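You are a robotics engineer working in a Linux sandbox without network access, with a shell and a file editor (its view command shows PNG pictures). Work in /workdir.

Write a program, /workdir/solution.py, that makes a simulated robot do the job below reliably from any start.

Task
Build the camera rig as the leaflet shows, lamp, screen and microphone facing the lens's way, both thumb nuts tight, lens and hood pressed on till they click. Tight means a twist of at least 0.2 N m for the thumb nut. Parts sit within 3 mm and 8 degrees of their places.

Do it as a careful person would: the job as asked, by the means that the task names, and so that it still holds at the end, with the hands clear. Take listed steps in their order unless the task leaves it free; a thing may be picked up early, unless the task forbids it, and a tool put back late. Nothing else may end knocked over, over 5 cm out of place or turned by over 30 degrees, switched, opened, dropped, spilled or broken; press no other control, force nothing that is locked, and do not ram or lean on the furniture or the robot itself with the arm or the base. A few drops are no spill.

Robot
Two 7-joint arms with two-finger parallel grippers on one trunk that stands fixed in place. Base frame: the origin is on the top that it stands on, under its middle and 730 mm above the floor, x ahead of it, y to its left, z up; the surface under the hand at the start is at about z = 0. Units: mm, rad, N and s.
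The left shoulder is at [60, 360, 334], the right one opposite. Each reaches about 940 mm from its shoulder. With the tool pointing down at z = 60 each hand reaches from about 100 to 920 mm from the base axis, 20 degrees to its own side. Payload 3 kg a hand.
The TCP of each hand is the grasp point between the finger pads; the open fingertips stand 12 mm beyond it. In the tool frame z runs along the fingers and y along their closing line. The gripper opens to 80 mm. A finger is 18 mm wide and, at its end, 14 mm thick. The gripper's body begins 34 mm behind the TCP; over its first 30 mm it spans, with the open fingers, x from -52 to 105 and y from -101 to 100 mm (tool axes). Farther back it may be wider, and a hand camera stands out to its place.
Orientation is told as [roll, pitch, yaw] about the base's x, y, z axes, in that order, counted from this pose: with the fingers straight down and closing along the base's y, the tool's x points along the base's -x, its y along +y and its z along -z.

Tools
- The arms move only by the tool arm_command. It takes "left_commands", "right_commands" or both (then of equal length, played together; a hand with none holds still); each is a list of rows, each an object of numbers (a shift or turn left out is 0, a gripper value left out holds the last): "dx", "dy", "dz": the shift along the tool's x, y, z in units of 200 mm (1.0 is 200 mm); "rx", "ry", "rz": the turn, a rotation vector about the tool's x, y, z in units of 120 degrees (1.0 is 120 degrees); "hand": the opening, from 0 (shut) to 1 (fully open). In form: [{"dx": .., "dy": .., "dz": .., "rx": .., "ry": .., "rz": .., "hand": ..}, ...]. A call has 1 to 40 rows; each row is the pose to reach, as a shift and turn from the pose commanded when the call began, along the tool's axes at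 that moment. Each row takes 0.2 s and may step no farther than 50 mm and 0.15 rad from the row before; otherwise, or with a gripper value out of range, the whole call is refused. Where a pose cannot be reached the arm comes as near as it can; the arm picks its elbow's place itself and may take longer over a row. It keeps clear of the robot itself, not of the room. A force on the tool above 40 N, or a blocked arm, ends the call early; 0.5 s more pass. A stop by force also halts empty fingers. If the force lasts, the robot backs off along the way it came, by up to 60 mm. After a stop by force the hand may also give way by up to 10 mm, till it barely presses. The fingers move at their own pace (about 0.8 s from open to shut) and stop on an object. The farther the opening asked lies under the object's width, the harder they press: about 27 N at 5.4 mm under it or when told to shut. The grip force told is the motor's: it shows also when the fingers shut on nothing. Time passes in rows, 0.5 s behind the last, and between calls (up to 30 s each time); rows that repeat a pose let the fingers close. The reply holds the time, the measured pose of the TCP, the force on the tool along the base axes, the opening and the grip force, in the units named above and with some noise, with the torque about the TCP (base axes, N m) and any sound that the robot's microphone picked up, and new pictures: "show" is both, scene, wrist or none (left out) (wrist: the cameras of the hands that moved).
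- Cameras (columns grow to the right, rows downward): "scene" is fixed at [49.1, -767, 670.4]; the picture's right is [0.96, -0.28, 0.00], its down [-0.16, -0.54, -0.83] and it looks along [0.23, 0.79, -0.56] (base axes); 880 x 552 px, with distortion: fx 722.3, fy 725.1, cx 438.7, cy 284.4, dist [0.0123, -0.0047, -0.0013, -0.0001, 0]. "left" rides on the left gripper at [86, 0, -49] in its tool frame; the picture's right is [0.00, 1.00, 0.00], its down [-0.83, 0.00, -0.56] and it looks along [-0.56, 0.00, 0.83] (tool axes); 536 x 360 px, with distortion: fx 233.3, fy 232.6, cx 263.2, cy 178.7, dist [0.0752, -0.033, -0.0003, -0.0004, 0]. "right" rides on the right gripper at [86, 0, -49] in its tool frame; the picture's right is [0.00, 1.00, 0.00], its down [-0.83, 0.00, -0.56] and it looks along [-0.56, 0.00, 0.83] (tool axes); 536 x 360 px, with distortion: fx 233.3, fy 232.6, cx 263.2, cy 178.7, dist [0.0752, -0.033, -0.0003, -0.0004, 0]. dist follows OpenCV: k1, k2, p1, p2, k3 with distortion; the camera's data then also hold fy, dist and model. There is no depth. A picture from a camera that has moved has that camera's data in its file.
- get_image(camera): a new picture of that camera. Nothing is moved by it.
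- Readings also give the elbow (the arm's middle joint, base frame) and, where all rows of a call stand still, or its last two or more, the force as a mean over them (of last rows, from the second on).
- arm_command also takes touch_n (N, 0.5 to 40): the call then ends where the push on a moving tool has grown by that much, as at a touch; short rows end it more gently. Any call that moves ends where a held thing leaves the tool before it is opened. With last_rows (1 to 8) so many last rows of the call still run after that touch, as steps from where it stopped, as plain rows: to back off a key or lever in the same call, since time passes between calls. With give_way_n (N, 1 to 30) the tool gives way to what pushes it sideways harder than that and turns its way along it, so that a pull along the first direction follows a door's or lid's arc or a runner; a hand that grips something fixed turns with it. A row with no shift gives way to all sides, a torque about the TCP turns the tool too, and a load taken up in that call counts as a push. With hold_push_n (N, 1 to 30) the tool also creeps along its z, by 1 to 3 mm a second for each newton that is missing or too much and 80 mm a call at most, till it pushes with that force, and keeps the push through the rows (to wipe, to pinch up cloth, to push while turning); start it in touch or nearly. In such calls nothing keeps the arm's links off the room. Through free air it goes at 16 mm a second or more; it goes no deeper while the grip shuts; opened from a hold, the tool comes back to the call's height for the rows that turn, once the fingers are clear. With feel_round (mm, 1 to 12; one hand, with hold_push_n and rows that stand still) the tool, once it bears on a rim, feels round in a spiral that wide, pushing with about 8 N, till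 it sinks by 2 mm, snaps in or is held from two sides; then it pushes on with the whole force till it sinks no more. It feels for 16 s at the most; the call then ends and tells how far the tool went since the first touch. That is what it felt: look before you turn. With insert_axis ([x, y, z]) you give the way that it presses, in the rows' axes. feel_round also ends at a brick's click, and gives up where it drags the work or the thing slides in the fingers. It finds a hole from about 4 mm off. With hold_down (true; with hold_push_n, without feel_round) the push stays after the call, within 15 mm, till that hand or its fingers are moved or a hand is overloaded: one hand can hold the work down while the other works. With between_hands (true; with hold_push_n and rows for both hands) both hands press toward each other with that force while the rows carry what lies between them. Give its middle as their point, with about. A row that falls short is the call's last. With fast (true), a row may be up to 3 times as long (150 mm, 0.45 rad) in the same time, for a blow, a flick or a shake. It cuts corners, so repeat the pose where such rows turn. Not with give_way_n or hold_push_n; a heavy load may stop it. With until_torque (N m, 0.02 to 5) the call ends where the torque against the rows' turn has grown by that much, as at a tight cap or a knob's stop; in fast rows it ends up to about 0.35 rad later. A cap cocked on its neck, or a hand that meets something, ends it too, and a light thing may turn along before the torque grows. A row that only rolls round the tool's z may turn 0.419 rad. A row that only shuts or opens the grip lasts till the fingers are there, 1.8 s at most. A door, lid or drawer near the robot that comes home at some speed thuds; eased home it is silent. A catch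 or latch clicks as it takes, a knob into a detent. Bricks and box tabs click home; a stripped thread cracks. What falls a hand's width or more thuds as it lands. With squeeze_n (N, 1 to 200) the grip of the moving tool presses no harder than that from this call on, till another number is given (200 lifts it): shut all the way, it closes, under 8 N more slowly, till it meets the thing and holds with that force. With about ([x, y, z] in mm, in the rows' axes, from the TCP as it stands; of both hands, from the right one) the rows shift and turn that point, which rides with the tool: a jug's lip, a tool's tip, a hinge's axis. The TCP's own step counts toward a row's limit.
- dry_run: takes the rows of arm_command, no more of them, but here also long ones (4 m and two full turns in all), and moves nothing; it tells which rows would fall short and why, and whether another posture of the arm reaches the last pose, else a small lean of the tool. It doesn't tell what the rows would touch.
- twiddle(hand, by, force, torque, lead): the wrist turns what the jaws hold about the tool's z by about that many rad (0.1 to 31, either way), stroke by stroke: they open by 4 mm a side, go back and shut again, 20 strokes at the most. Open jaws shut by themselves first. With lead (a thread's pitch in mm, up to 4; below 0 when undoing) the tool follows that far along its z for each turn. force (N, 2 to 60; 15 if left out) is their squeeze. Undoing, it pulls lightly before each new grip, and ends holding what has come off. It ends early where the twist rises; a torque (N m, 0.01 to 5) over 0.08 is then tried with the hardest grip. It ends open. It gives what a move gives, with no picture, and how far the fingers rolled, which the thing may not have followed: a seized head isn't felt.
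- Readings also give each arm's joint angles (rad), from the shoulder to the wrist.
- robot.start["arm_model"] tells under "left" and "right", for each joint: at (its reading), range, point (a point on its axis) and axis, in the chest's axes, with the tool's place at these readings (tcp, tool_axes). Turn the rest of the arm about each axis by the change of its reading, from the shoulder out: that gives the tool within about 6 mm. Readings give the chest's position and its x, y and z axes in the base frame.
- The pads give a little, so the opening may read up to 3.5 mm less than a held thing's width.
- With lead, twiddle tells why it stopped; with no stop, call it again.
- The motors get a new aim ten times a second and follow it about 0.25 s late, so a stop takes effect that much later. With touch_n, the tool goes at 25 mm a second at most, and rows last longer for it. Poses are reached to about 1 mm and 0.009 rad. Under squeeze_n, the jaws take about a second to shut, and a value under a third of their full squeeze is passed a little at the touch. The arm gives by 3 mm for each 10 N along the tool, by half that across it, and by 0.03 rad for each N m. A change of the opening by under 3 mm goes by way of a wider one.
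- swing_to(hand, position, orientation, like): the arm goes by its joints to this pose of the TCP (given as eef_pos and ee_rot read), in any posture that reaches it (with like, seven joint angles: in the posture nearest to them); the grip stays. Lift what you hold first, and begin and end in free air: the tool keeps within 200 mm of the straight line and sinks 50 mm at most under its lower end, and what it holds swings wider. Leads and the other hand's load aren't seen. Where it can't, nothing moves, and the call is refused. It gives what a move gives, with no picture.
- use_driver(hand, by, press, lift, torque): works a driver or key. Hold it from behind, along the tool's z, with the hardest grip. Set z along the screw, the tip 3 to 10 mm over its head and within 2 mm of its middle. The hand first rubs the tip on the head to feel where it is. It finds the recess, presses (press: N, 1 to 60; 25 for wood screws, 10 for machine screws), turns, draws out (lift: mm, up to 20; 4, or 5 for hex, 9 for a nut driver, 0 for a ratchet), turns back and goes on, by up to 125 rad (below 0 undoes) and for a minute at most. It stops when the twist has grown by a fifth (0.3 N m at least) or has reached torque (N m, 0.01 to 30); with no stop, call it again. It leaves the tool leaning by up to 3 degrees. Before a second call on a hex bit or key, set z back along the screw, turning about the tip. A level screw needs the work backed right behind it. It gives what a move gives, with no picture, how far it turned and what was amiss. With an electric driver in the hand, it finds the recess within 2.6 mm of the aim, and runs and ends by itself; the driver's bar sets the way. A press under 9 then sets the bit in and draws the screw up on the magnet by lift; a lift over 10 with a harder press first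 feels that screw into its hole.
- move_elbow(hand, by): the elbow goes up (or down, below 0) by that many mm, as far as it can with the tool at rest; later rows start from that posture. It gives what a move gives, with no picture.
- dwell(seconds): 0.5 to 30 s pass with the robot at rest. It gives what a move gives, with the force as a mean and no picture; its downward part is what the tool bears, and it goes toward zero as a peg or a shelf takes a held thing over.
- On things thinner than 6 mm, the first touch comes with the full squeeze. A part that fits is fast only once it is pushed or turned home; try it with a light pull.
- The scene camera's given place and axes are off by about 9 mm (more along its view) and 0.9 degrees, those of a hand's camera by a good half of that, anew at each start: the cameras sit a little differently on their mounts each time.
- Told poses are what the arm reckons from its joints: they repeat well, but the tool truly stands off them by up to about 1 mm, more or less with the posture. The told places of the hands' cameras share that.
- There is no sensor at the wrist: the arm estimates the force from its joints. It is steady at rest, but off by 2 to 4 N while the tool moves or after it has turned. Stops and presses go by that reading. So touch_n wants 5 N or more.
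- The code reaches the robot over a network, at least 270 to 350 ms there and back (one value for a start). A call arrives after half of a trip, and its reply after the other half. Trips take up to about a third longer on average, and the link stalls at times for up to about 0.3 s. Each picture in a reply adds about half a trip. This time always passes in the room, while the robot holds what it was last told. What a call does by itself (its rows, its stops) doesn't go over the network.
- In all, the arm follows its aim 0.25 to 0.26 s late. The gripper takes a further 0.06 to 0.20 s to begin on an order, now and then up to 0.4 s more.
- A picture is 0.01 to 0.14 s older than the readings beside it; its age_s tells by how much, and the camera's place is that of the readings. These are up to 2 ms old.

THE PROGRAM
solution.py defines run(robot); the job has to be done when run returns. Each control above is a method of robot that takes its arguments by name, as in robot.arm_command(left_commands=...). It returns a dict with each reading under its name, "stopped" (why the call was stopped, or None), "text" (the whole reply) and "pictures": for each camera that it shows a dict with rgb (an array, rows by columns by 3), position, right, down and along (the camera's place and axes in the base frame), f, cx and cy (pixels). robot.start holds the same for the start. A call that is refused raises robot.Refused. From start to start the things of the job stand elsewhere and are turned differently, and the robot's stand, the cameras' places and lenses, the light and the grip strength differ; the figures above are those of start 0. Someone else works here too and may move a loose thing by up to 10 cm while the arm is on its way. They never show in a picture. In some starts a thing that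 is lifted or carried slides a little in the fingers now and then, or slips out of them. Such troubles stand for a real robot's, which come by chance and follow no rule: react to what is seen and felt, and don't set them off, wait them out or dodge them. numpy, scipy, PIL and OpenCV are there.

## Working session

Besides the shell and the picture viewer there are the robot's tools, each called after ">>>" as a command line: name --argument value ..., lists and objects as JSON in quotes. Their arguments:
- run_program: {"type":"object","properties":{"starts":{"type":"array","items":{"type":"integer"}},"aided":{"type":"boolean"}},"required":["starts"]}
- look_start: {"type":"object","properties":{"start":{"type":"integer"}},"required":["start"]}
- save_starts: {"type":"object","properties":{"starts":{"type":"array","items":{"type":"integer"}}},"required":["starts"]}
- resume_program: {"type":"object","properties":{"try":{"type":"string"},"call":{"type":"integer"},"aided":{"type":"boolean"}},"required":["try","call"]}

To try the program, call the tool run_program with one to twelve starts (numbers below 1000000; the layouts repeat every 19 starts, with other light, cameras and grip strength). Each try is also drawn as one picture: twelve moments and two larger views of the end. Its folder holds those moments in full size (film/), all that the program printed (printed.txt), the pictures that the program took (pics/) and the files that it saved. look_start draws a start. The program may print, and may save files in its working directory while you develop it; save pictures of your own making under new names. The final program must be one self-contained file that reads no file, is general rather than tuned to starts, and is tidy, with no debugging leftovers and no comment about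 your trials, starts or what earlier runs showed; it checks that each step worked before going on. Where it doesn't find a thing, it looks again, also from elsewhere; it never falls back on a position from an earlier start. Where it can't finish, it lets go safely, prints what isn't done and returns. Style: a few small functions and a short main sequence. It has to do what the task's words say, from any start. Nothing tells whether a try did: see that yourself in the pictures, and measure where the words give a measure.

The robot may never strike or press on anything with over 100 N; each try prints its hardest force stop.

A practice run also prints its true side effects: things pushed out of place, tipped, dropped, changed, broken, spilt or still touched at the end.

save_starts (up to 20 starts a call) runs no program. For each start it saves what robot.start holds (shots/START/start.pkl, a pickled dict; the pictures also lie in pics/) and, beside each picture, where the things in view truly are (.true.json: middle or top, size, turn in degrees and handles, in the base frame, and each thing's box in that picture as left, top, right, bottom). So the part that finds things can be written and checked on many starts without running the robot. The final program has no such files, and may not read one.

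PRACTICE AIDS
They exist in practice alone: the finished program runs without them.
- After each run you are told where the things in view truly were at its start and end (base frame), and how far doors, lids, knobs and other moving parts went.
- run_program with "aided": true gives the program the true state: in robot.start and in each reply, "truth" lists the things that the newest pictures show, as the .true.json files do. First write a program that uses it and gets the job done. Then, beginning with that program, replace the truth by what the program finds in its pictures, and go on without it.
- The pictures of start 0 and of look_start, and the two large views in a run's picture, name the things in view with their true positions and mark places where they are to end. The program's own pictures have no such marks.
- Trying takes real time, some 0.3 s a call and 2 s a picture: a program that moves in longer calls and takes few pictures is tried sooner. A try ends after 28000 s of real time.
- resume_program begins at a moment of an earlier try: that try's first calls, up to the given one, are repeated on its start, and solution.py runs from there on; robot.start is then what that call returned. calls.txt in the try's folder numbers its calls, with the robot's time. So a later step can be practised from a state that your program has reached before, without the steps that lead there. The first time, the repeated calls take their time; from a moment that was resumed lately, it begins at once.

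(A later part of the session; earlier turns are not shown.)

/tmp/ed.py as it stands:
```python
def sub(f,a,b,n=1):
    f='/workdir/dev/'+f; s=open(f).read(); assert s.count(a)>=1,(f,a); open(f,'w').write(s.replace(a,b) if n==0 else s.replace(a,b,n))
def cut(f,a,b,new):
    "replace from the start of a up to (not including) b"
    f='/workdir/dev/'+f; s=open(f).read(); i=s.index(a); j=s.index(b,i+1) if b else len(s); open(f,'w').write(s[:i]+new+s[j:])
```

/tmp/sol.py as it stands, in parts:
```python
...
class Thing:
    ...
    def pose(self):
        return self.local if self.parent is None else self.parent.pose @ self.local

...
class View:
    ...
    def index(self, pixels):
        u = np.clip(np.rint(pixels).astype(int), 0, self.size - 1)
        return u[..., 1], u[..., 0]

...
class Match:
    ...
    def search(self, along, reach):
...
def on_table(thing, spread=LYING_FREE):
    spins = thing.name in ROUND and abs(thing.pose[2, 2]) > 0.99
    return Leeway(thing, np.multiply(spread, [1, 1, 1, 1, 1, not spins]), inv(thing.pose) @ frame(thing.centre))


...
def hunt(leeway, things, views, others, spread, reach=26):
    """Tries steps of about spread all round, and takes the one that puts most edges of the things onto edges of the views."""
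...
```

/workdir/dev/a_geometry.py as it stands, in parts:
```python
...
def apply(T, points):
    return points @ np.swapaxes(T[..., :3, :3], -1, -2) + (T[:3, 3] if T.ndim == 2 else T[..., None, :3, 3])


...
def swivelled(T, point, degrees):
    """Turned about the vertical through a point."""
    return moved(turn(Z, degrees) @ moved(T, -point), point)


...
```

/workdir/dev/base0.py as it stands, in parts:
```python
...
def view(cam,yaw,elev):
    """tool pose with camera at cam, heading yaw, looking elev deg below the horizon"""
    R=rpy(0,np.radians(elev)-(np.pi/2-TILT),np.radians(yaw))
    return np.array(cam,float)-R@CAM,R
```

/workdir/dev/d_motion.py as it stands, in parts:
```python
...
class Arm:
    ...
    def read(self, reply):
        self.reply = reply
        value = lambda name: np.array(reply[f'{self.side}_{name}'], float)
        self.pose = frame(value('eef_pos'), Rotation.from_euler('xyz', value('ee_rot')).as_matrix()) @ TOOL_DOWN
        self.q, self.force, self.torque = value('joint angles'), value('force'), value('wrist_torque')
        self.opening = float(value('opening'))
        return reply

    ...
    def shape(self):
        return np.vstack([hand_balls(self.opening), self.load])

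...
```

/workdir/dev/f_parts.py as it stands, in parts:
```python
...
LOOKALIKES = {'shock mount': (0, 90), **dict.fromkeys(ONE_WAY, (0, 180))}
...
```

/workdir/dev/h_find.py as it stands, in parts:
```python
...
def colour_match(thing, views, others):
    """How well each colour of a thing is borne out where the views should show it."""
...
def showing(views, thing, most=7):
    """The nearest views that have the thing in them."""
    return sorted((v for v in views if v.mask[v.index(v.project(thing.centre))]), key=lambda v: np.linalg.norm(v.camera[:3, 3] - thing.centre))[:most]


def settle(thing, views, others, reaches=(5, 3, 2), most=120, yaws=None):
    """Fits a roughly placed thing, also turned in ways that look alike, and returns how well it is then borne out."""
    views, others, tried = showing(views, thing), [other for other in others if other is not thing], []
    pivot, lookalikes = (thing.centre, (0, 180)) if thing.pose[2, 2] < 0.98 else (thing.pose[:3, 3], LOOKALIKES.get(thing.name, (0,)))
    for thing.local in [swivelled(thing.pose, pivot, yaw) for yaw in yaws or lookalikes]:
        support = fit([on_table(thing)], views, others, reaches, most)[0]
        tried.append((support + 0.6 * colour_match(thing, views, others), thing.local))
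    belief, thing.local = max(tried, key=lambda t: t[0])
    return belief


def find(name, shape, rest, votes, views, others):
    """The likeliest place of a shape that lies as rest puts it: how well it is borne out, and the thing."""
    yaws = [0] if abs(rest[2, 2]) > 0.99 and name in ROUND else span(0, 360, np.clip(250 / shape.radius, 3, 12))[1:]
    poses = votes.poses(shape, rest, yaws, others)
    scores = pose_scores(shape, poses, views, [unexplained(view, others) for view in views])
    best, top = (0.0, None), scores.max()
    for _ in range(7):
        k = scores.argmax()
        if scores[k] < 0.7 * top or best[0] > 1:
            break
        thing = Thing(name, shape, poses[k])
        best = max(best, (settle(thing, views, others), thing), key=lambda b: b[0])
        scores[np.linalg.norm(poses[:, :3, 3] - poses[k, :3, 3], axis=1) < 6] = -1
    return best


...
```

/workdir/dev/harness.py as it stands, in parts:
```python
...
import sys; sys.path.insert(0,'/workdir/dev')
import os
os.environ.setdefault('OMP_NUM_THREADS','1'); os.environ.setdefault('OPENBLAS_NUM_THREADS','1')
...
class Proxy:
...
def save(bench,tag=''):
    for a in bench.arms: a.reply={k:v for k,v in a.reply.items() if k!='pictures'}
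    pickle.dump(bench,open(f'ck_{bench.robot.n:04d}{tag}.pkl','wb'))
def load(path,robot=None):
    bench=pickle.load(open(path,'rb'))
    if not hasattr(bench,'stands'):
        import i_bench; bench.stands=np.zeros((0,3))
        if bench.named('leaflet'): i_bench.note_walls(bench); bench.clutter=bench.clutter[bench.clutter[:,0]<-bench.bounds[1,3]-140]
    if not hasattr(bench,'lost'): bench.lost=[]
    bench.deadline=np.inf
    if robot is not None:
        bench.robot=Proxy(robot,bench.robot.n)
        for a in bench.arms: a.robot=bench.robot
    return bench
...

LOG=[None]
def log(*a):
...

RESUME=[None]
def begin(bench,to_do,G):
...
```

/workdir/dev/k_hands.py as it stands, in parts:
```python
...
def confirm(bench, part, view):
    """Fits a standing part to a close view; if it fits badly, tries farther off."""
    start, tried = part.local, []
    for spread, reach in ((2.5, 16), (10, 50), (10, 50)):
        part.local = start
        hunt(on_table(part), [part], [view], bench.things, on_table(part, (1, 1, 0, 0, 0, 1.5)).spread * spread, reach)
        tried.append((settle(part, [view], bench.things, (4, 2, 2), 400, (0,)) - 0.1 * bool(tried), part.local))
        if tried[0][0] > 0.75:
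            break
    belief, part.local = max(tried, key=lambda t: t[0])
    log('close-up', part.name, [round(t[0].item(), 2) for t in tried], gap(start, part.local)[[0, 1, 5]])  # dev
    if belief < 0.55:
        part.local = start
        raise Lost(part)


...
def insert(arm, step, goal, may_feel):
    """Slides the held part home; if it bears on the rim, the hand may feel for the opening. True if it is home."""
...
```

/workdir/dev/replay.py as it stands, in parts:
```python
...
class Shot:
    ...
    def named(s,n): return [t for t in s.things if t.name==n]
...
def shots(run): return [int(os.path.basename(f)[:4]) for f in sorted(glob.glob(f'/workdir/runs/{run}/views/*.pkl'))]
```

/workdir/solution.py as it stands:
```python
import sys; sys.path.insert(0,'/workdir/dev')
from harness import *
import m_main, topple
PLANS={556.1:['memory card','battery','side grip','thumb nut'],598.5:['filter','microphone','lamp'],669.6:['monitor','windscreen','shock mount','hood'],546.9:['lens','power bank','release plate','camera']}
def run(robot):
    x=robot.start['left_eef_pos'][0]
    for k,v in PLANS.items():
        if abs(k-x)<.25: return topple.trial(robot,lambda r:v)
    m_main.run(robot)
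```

```bash
cd /workdir; cat > /tmp/e2.py <<'E'
import sys; sys.path.insert(0,'/tmp')
from ed import *
cut('h_find.py','def settle(','def find(','''def settle(thing, views, others, reaches=(5, 3, 2), most=120, doubt=0):
    """Fits a roughly placed thing, also turned in ways that look alike (with some doubt), and returns how well it is then borne out."""
    views, others, tried = showing(views, thing), [other for other in others if other is not thing], []
    start, lies = thing.pose, thing.pose[2, 2] < 0.98
    pivot = thing.centre if lies or thing.name == 'microphone' else start[:3, 3]
    for yaw in (0, 180) if lies else LOOKALIKES.get(thing.name, (0,)):
        thing.local = swivelled(start, pivot, yaw)
        support = fit([on_table(thing)], views, others, reaches, most)[0]
        tried.append((support + 0.6 * colour_match(thing, views, others) - doubt * bool(yaw), thing.local))
    belief, thing.local = max(tried, key=lambda t: t[0])
    return belief


''')
sub('k_hands.py',"(4, 2, 2), 400, (0,)) -","(4, 2, 2), 400, 0.1) -")
E
python3 /tmp/e2.py; cat > /tmp/flip.py <<'E'
import sys,re; sys.path.insert(0,'/workdir/dev')
from replay import *
import h_find
for f in sorted(glob.glob('/workdir/runs/02[56]_start*/calls.log')):
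    run=f.split('/')[-2]; L=open(f).read().split('\n'); out=[]
    for i,l in enumerate(L):
        m=re.match(r' *# close-up (microphone|lamp|monitor|shock mount|camera|bridge bar)',l)
        if m and (m.group(1)=='microphone' or run[-1] in '78'):
            n=next(int(x.split()[0]) for x in L[i::-1] if 'get_image' in x)
            try: s=Shot(run,n)
            except Exception as e: continue
            p=s.named(m.group(1))[0]; st=p.local; r=[]
            for yaw in LOOKALIKES[p.name]:
                p.local=swivelled(st,apply(st,p.shape.centre) if p.name=='microphone' else st[:3,3],yaw); a=p.local
                hunt(on_table(p), [p], [s.view], s.things, on_table(p, (1, 1, 0, 0, 0, 1.5)).spread * 2.5, 16)
                b=settle(p,[s.view],s.things,(4,2,2),400,9); r.append(round(float(b),2))
                p.local=a
                hunt(on_table(p), [p], [s.view], s.things, on_table(p, (1, 1, 0, 0, 0, 1.5)).spread * 2.5, 16)
                b=settle(p,[s.view],s.things,(4,2,2),400,.1); r.append(f'{b:.2f}@{gap(st,p.local)[5]:.0f}')
            out.append(f'{p.name[:4]}{n} {r}')
    print(run,*out,flush=True)
E
python3 /tmp/flip.py
```

```text
025_start23 micr681 [1.14, '1.14@-0', 0.73, '0.87@-1']
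025_start25 micr558 [1.07, '1.07@-0', 0.59, '0.97@0']
025_start26 micr481 [1.09, '1.09@-0', 0.67, '0.71@-1']
025_start27 came106 [0.92, '0.92@0', 0.5, '0.55@0'] brid229 [1.15, '1.15@-0', 0.8, '1.05@-0'] brid247 [1.17, '1.17@-0', 0.79, '1.07@-0'] shoc510 [1.02, '1.02@0', 0.72, '0.91@-180'] lamp533 [0.57, '0.57@0', 0.44, '0.44@180'] micr557 [1.06, '1.06@-1', 0.62, '0.88@-1'] moni634 [1.37, '1.37@0', 1.36, '1.36@-180']
025_start31 micr564 [0.89, '0.89@-0', 0.7, '0.77@-0']
025_start38 came200 [0.84, '0.84@0', 0.47, '0.47@0'] brid334 [1.16, '1.16@-0', 0.83, '1.06@-0'] shoc521 [0.86, '0.86@-1', 0.51, '0.75@179'] shoc535 [0.75, '0.75@-0', 0.42, '0.64@180'] lamp539 [1.0, '1.00@-0', 0.63, '0.90@-0'] lamp555 [0.79, '0.79@0', 0.63, '0.69@0'] shoc650 [1.22, '1.22@0', 0.69, '1.11@-180'] lamp672 [1.23, '1.23@-0', 1.1, '1.13@-0'] micr697 [0.95, '0.95@0', 0.67, '0.72@-179'] moni775 [1.31, '1.31@0', 1.29, '1.29@-180']
025_start43 micr603 [0.95, '0.95@0', 0.59, '0.79@-0']
025_start47
026_start1
026_start27 came105 [0.89, '0.89@0', 0.52, '0.53@0'] brid242 [1.15, '1.15@-0', 0.78, '1.05@-0'] shoc480 [0.99, '0.99@-0', 0.68, '0.89@180'] lamp503 [0.56, '0.56@0', 0.44, '0.44@180'] micr527 [1.08, '1.08@-1', 0.62, '0.90@-1'] moni608 [1.37, '1.37@0', 1.38, '1.38@-180']
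026_start28 came130 [0.85, '0.85@-0', 0.38, '0.75@-0'] came148 [0.93, '0.93@-0', 0.4, '0.83@-0'] brid329 [1.2, '1.20@-0', 0.85, '1.10@-0'] shoc618 [0.94, '0.94@0', 0.61, '0.82@-180'] lamp640 [0.84, '0.85@0', 0.76, '0.77@180'] micr665 [0.66, '0.86@178', 1.03, '1.03@178']
026_start3 micr63 [0.98, '0.98@0', 0.6, '0.75@0']
026_start31 micr527 [0.93, '0.93@0', 0.71, '0.74@179']
026_start34
026_start4
026_start6
```

```bash
cd /workdir; cat > /tmp/flip2.py <<'E'
import sys,re; sys.path.insert(0,'/workdir/dev')
from replay import *
import h_find
for f in sorted(glob.glob('/workdir/runs/02[56]_start*/ck_*explored.pkl')):
    run=f.split('/')[-2]; n=int(f.split('ck_')[1][:4]); b=load(f); out=[]
    V=[]
    for k in shots(run):
        if k<=n:
            s=Shot(run,k); s.view.mount=b.arms[s.d['side']=='right'].mount; V.append(s.view)
    for name in ('microphone','lamp','monitor','camera','bridge bar','shock mount'):
        p=b.named(name)[0]; st=p.local; r=[]
        for yaw in LOOKALIKES[name]:
            p.local=swivelled(st,apply(st,p.shape.centre) if p.name=='microphone' else st[:3,3],yaw)
            r.append(settle(p,V,b.things,doubt=9))
        p.local=st; out.append(f'{name[:4]} {r[0]:.2f}/{r[1]:.2f}')
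    print(run,len(V),*out,flush=True)
E
python3 /tmp/flip2.py; python3 /tmp/zoom.py 026_start27:503:lamp 025_start26:481:microphone; cat /tmp/zoom.py | head -30; grep -n -A12 "pick microphone" runs/025_start26/calls.log | cut -c1-170 | head -5; grep "#" runs/025_start26/calls.log | tail -32 | cut -c1-170
```

```text
025_start23 22 micr 1.06/0.86 lamp 1.09/0.87 moni 1.23/0.87 came 1.04/0.64 brid 1.04/0.78 shoc 0.98/0.73
025_start25 22 micr 0.97/0.82 lamp 1.17/0.88 moni 1.05/0.87 came 0.95/0.58 brid 0.91/0.66 shoc 0.93/0.73
025_start26 22 micr 1.07/0.86 lamp 1.09/0.87 moni 1.23/0.72 came 1.16/0.69 brid 1.06/0.77 shoc 1.05/0.80
025_start27 22 micr 1.11/0.87 lamp 1.24/0.89 moni 1.20/0.84 came 1.12/0.68 brid 1.05/0.77 shoc 1.07/0.82
025_start31 22 micr 1.09/0.84 lamp 1.12/0.96 moni 1.06/0.78 came 1.10/0.62 brid 1.09/0.80 shoc 1.04/0.80
025_start38 22 micr 0.95/0.80 lamp 1.01/0.89 moni 1.12/0.92 came 1.03/0.62 brid 1.01/0.75 shoc 0.99/0.70
025_start43 22 micr 1.06/0.84 lamp 1.08/0.90 moni 1.20/0.86 came 1.05/0.66 brid 1.05/0.78 shoc 1.05/0.74
025_start47 22 micr 1.10/0.91 lamp 1.14/0.82 moni 1.21/0.84 came 1.15/0.71 brid 1.05/0.76 shoc 1.05/0.85
026_start1 22 micr 1.18/0.92 lamp 1.26/0.86 moni 1.19/0.83 came 1.15/0.73 brid 1.10/0.80 shoc 1.10/0.90
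026_start27 22 micr 1.08/0.84 lamp 1.23/0.87 moni 1.15/0.82 came 1.11/0.68 brid 1.04/0.75 shoc 1.07/0.82
026_start28 22 micr 0.92/0.88 lamp 1.08/0.80 moni 1.11/0.75 came 1.11/0.71 brid 1.04/0.77 shoc 1.04/0.80
026_start3 22 micr 1.08/0.92 lamp 1.26/0.84 moni 0.97/0.70 came 1.06/0.59 brid 1.08/0.80 shoc 1.06/0.78
026_start31 22 micr 1.11/0.86 lamp 1.14/0.98 moni 1.04/0.76 came 1.08/0.61 brid 1.06/0.78 shoc 1.08/0.79
026_start34 22 micr 1.08/0.81 lamp 1.17/0.91 moni 1.04/0.84 came 1.00/0.61 brid 0.95/0.71 shoc 0.96/0.80
026_start4 22 micr 1.03/0.89 lamp 1.09/0.83 moni 1.17/0.84 came 1.10/0.65 brid 1.08/0.80 shoc 1.00/0.75
026_start6 22 micr 1.00/0.85 lamp 1.14/0.87 moni 1.25/0.95 came 1.13/0.71 brid 1.13/0.82 shoc 1.08/0.82
import sys; sys.path.insert(0,'/workdir/dev')
from replay import *
# zoom.py run:n:x,y,z[:half] ...
ims=[]
for a in sys.argv[1:]:
    r,n,p,*h=a.split(':'); s=Shot(r,int(n))
    tgt=[float(v) for v in p.split(',')] if ',' in p else min((t for t in s.things if t.name.startswith(p)),key=lambda t:np.linalg.norm(t.centre-s.arm.pose[:3,3])).centre
    im=overlay(s.view,[],s.things,target=tgt,half=float(h[0]) if h else 45,n=330); cv2.putText(im,a[4:],(3,14),0,.4,(255,0,0),1); ims.append(im)
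sheet(ims,4)
676:      # ===== pick microphone left w19 tilt 12 cost 0.9
677-478 t1187 arm_command {'left_commands': 1} -> [365.7 -72.9 212.4] F[-0.4  0.6 -0.1] M[-0.06 -0.34  0.  ] o32.8 g0.1  
678-479 t1190 swing_to {'hand': 'left', 'position': [304.62, -255.0, 82.71]} -> [ 304.5 -255.2   82.9] F[ 0.   1.9 -0.1] M[-0.21 -0.16 -0.04] o32.8 g0.1  
679-480 t1191 arm_command {'left_commands': 1} -> [ 304.6 -255.1   82.8] F[-0.5  0.9 -0.5] M[-0.13 -0.25 -0.05] o32.8 g0.1  
680-481 get_image {'camera': 'left'}
      # look again lamp 1.26 [ 413.66 -222.72   -0.  ]
      # ===== pick lamp left w22 tilt 12 cost 0.7
      # close-up lamp [1.13] [-0.29 -0.62  0.1 ]
      # opening 21.80 22
      # grip 1 [0.9, 0.81] [0.38 0.81 0.88]
      # rig [0.64 0.   0.88 0.   0.   0.55 0.   0.8  0.76 0.88 0.   0.   0.87 0.88 0.63] base [ 0.3  0.3  0.   0.  -0.  -0.2] mount [-0.2 -0.1  0.2 -0.   0.   0. ] [-0.  
      # rig [0.63 0.   0.81 0.   0.   0.47 0.   0.77 0.75 0.86 0.   0.   0.87 0.88 0.63] base [-0.6  0.2  0.   0.   0.   0.1] mount [-0.3 -0.1 -0.1  0.   0.   0. ] [-0.1 
      # off [ 0.4  0.7 -0.4  0.1 -0.  -0.1]
      # push 7 [-0.3 -0.5  6.4  0.1 -0.  -0.1]  
      # push 3 [-0.1 -0.3  3.6  0.1 -0.  -0.1]  
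      # push -9 [ 0.4 -0.3  0.8 -0.1  0.2 -0.1] TOUCH 
      # rig [0.67 0.   0.86 0.   0.   0.71 0.7  0.78 0.7  0.92 0.78 0.   0.   0.87 0.88] base [-0.  -0.2  0.1  0.   0.   0.2] mount [-0.  -0.   0.1  0.   0.1  0. ]
      # seated lamp 1.01 0.77 0.69 [-0.1 -0.4 -0.4 -0.4  0.1  0.3]
      # rig [0.67 0.   0.86 0.   0.   0.71 0.7  0.78 0.7  0.92 0.78 0.   0.   0.87 0.88] base [-0.  -0.   0.1  0.   0.   0. ] mount [-0.  -0.   0.1  0.   0.1  0. ]
      # ===== pick microphone left w19 tilt 12 cost 0.9
      # close-up microphone [1.09] [-0.27  0.83 -0.02]
      # opening 18.00 19
      # grip 1 [0.88, 0.85] [ 0.11 -0.19  0.64]
      # rig [0.68 0.   0.78 0.7  0.57 0.75 0.79 0.8  0.5  0.   0.59 0.   0.   0.86 0.88 0.73] base [ 0.2  0.9  0.3 -0.  -0.1  0. ] mount [-0.5 -0.2  0.3 -0.1  0.1  0.1] [
      # rig [0.75 0.   0.83 0.69 0.56 0.73 0.75 0.79 0.48 0.   0.57 0.   0.   0.86 0.83 0.75] base [ 0.   0.1  0.1 -0.  -0.1 -0. ] mount [-0.5 -0.1  0.2 -0.   0.1  0.1] [
      # off [ 0.1  0.3 -0.2  0.2  0.3  0.1]
      # push 7 [ 0.1  0.3 10.7  0.2  0.2  0.1] TOUCH 
      # felt [-4.3 -0.2 -6.9 -8.2 -0.2 -1.4] stopped in row 2 (left hand): it sank and bears again, or is held from two sides; the commanded pose is now the measured one 
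      # push -9 [-4.2 -0.1 -7.1 -8.2 -0.2 -1.4]  
      # rig [0.64 0.   0.88 0.   0.   0.81 0.77 0.83 0.71 0.   0.67 0.   0.   0.89 0.25 0.89] base [-0.5  0.2  0.1 -0.  -0.   0.1] mount [-0.  -0.   0.2 -0.   0.   0. ]
      # seated microphone 0.38 0.30 0.28 [ 0.7  0.5 -0.2 -0.   0.1  1.1]
      # rig [0.62 0.   0.85 0.75 0.61 0.84 0.82 0.79 0.57 0.64 0.62 0.01 0.21 0.82 0.23 0.86] base [ 1.  -0.8 -0.3  0.  -0.   0.2] mount [-1.  -0.4  0.5  0.   0.2 -0.2]
      # seated microphone 0.33 0.29 0.28 [ 0.5 -0.1 -0.7 -0.5  0.   1.2]
      # !!!!! the microphone is not where it was
      # look again microphone 0.54 [ 351.03 -144.71    0.  ]
      # look again microphone 0.65 [ 395.88 -452.13    0.  ]
      # look again microphone 0.66 [ 396.23 -459.51   -0.  ]
```

View /workdir/v/a.png

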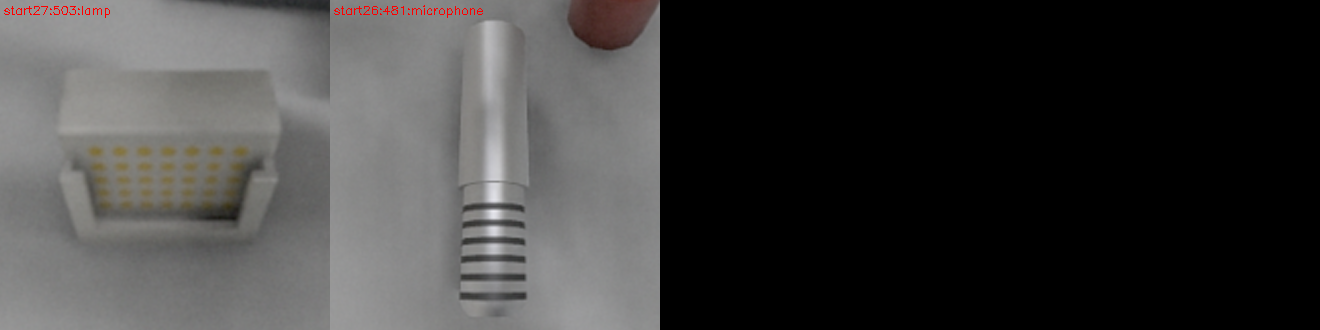

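```bash
cd /workdir; grep -A32 "pick microphone" runs/025_start26/calls.log | grep -v "# rig" | cut -c1-200 | tail -22; cat /tmp/sim15.txt
```

```text
484 t1198 arm_command {'left_commands': 3} -> [ 311.5 -247.2   60.1] F[-0.2 -0.7 -1.5] M[0.11 0.09 0.01] o18.0 g23.3  
485 t1200 swing_to {'hand': 'left', 'position': [352.46, -230.48, 149.98]} -> [ 352.2 -230.6  149.6] F[ 1.7 -0.6 -0.7] M[ 0.08  0.29 -0.27] o18.0 g22.9  
486 t1203 swing_to {'hand': 'left', 'position': [379.45, -205.56, 242.08]} -> [ 379.6 -205.9  241.6] F[3.6 1.7 0.8] M[-0.24  0.66 -0.23] o18.0 g23.0  
487 t1205 swing_to {'hand': 'left', 'position': [396.53, -170.41, 323.1]} -> [ 396.8 -170.9  323.2] F[4.9 3.6 0.4] M[-0.51  0.94 -0.39] o18.0 g23.3  
488 t1207 swing_to {'hand': 'left', 'position': [407.21, -128.69, 385.98]} -> [ 407.4 -128.5  386.1] F[ 4.4  3.8 -1.5] M[-0.41  0.94 -0.48] o18.0 g23.2  
489 t1208 swing_to {'hand': 'left', 'position': [439.1, -75.51, 194.94]} -> [439.  -75.5 195. ] F[ 3.8  4.4 -0.6] M[-0.55  0.88 -0.42] o18.0 g23.3  
490 get_image {'camera': 'left'}
      # grip 1 [0.88, 0.85] [ 0.11 -0.19  0.64]
491 t1210 arm_command {'left_commands': 1} -> [439.3 -75.8 188.7] F[ 3.8  4.5 -0.1] M[-0.4   0.95 -0.39] o18.0 g23.0  
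492 t1212 arm_command {'left_commands': 3, 'touch_n': 9} -> [439.5 -74.7 178.8] F[ 0.4  0.1 -0.7] M[-0.12  0.08 -0.04] o18.0 g23.0  
493 get_image {'camera': 'left'}
      # off [ 0.1  0.3 -0.2  0.2  0.3  0.1]
494 t1214 arm_command {'left_commands': 1, 'touch_n': 9} -> [439.5 -74.8 178.9] F[ 0.3  0.2 -0.6] M[-0.02  0.01 -0.04] o18.0 g23.3  
495 t1217 arm_command {'left_commands': 9, 'touch_n': 6} -> [439.5 -74.7 173.7] F[-0.3 -0.2  0.8] M[ 0.04 -0.09  0.05] o18.0 g23.0 stopped in row 9 (left hand): the force on the tool changed by as muc
      # push 7 [ 0.1  0.3 10.7  0.2  0.2  0.1] TOUCH 
496 t1227 arm_command {'left_commands': 2, 'hold_push_n': 10, 'feel_round': 3, 'insert_axis': [-0.22, -0.0, 0.97]} -> [436.8 -70.2 152.6] F[-1.2 -1.4 -0.3] M[-0.02 -0.05  0.03] o18.3 g23.3 stopped in 
      # felt [-4.3 -0.2 -6.9 -8.2 -0.2 -1.4] stopped in row 2 (left hand): it sank and bears again, or is held from two sides; the commanded pose is now the measured one 
497 t1228 arm_command {'left_commands': 3, 'touch_n': 12} -> [436.9 -70.1 152.4] F[-0.2 -0.1  2.8] M[-0.06  0.06 -0.05] o18.3 g23.1  
      # push -9 [-4.2 -0.1 -7.1 -8.2 -0.2 -1.4]  
498 t1230 arm_command {'left_commands': 1} -> [437.2 -70.1 150.3] F[0.2 0.5 0.7] M[ 0.02 -0.05  0.11] o26.1 g0.1  
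499 t1231 arm_command {'left_commands': 4} -> [440.7 -59.3 205.3] F[0.7 1.1 0. ] M[ 0.12 -0.04 -0.1 ] o26.1 g0.1  {'heard': 'thud'}
500 get_image {'camera': 'left'}
```

```bash
cd /workdir; grep -h -A1 "close-up" runs/02[056]_start*/calls.log | grep -v "^--" | python3 -c "
import sys,re
L=sys.stdin.read().split('\n'); o=[]
for a,b in zip(L,L[1:]):
    m=re.search(r'close-up (.*?) \[(.*?)\] (.*)',a)
    if m:
        v=[float(x) for x in m.group(2).split(',')]
        if v[0]<.72: o.append((max(v),m.group(1),v,m.group(3),b.strip()[:50] if '#' in b else ''))
for x in sorted(o): print(*x)
"; cat > dev/build.py <<'E'
"""joins the dev modules into one file: build.py OUT [log]"""
import glob,re,sys
logged=len(sys.argv)>2
out=[]
for f in sorted(glob.glob('/workdir/dev/[a-m]_*.py')):
    out.append('\n'.join(l for l in open(f).read().split('\n') if (logged or not l.endswith('# dev')) and not re.match(r'from ([a-m]_\w+ import \*|harness)',l)).strip('\n'))
head='''"""Builds the camera rig as its leaflet shows.

The hand cameras survey the table and known shapes are fitted to the pictures. Each part is then picked up, gauged in the
fingers, lined up on its host, pushed or screwed home by feel, and looked at again. Units are mm and degrees.
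"""
'''
if logged:
    h=open('/workdir/dev/harness.py').read()
    h=h[h.index('import os'):]
    h=h[:h.index('def load(')]+h[h.index('LOG=[None]'):h.index('RESUME=[None]')]
    h=h.replace("pickle.dump(bench,open(f'ck_{bench.robot.n:04d}{tag}.pkl','wb'))","Keeper(open(f'ck_{bench.robot.n:04d}{tag}.pkl','wb')).dump(bench)")
    head+=h+'''import pkgutil
class Keeper(pickle.Pickler):
    def reducer_override(s,obj):
        if isinstance(obj,type) and obj.__module__==Proxy.__module__:
            return pkgutil.resolve_name,(('harness:' if obj is Proxy else 'm_main:')+obj.__name__,)
        return NotImplemented
def begin(bench,to_do,G):
    bench.robot=Proxy(bench.robot)
    for a in bench.arms: a.robot=bench.robot
    return bench,to_do
'''
open(sys.argv[1],'w').write(head+'\n\n\n'.join(out)+'\n')
E
python3 dev/build.py /tmp/logged.py log; python3 dev/build.py /tmp/tidy.py; cd /tmp; python3 - <<'E'
import runpy,pickle,os,sys,glob,time
t=time.time(); g=runpy.run_path('/tmp/tidy.py'); print('tidy',time.time()-t)
g=runpy.run_path('/tmp/logged.py')
class R:
    Refused=KeyError
    start=pickle.load(open(glob.glob('/workdir/shots/*/start.pkl')[0],'rb'))
os.makedirs('/tmp/tt',exist_ok=True); os.chdir('/tmp/tt')
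b=g['Bench'](R()); b,_=g['begin'](b,[],{}); b.things.append(g['Thing']('lamp',g['SHAPES']['lamp'],g['shift']())); b.parked={a:1 for a in b.arms}; g['save'](b,'_x')
sys.path.insert(0,'/workdir/dev'); import harness; c=harness.load('ck_0000_x.pkl'); print(c.things[0].pose[0],type(c.arms[0]))
E
python3 -m pyflakes /tmp/tidy.py 2>&1 | head; cat /tmp/sim15.txt
```

```text
0.13 shock mount [0.13, 0.02, 0.02] [-0.94  1.1   9.5 ] # !!!!! the shock mount is not where it was
0.22 filter [0.17, 0.22, 0.22] [-19.19   0.02   0.13] # !!!!! the filter is not where it was
0.28 bridge bar [0.28, 0.2, 0.18] [-2.05  0.69 -1.3 ] # !!!!! the bridge bar is not where it was
0.36 lamp [0.36, 0.26, 0.26] [-0.45 -2.16 -0.7 ] # !!!!! the lamp is not where it was
0.52 power bank [0.52, 0.42, 0.41] [-0.28 -5.46  0.04] # !!!!! the power bank is not where it was
0.54 power bank [0.54, 0.41, 0.41] [ 3.21 -2.13 -0.55] # !!!!! the power bank is not where it was
0.55 power bank [0.55, 0.55, 0.55] [-8.53  0.93 -0.56] # !!!!! the power bank has moved
0.56 lamp [0.56, 0.42, 0.42] [ 1.27 -1.57  0.03] 
0.57 lamp [0.57, 0.43, 0.43] [ 1.23 -1.83  0.02] 
0.58 thumb nut [0.58, 0.48, 0.48] [ 0.82  0.15 -0.  ] 
0.6 power bank [0.6, 0.47, 0.47] [-3.12  4.94 -1.1 ] 
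0.62 lens [0.62, 0.52, 0.52] [-1.53 -0.7  -0.  ] 
0.63 lens [0.63, 0.53, 0.53] [ 0.29  1.46 -0.  ] 
0.63 side grip [0.63, 0.53, 0.53] [-0.28 -0.19 -0.  ] # ##### set aside power bank 15
0.64 lens [0.64, 0.54, 0.54] [-0.76  0.08  0.  ] 
0.65 battery [0.65, 0.59, 0.58] [-0.26  1.26 -6.13] # !!!!! the battery has moved
0.65 lamp [0.65, 0.55, 0.55] [ 0.77  0.73 -0.42] 
0.66 microphone [0.66, 0.5, 0.49] [-0.9   0.74 -0.07] 
0.67 thumb nut [0.67, 0.57, 0.57] [ 1.06  1.1  -0.  ] 
0.68 thumb nut [0.68, 0.58, 0.58] [-0.4  0.2 -0. ] # ===== pick thumb nut right w27 tilt -0 cost 0.7
0.69 battery [0.69, 0.62, 0.59] [-1.11  0.27 -3.98] 
0.69 lens [0.69, 0.59, 0.59] [ 1.3   0.15 -0.  ] 
0.69 thumb nut [0.69, 0.59, 0.59] [-0.66 -0.14  0.  ] 
0.7 thumb nut [0.7, 0.6, 0.6] [ 0.46 -0.74 -0.  ] 
0.71 battery [0.71, 0.61, 0.61] [ 0.   -0.63  0.  ] # ##### turn over battery 3 0 9 57 True
0.71 hood [0.71, 0.61, 0.61] [0.52 0.38 0.  ] # ===== pick hood left w53.6 tilt 48 cost 0.9
tidy 0.8993532657623291
[1. 0. 0. 0.] <class 'd_motion.Arm'>
python3.13: No module named pyflakes
```

```bash
cd /workdir/dev; timeout 400 python3 simplan.py 17 0; cat /tmp/sim15.txt
```

```text
17 [311.  76.] 122 86s (13s) release:rw70t24/2.9 [side grip:lw28t36 ->[371. 403.]] nut spin room 2 [TOW rw18t-0 130mm -> [311.  76.] 122] [monitor:rw20t12 ASKEW ->[371. 363.]]
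0 [324.  52.] 130 55s (8s) release:rw70t24/2.1 nut spin room 2 [shock mount:lw24t-0 ->[180. -80.]] [lamp:rw56t12 ->[ 418. -180.]] [TOW rw18t-0 160mm -> [324.  52.] 130] [hood:rw54t12 ->[358. 400.]]
```

```bash
cd /workdir; python3 dev/build.py solution.py log; rm -rf dev_bak_027; cp -r dev dev_bak_027; df -h /workdir /tmp | cat; free -m; cat /tmp/sim15.txt
```

```text
Filesystem      Size  Used Avail Use% Mounted on
/dev/vda        252G  8.3G   73G  11% /
/dev/vda        252G  8.3G   73G  11% /
               total        used        free      shared  buff/cache   available
Mem:            3984         443        3252          13         527        3541
Swap:              0           0           0
```

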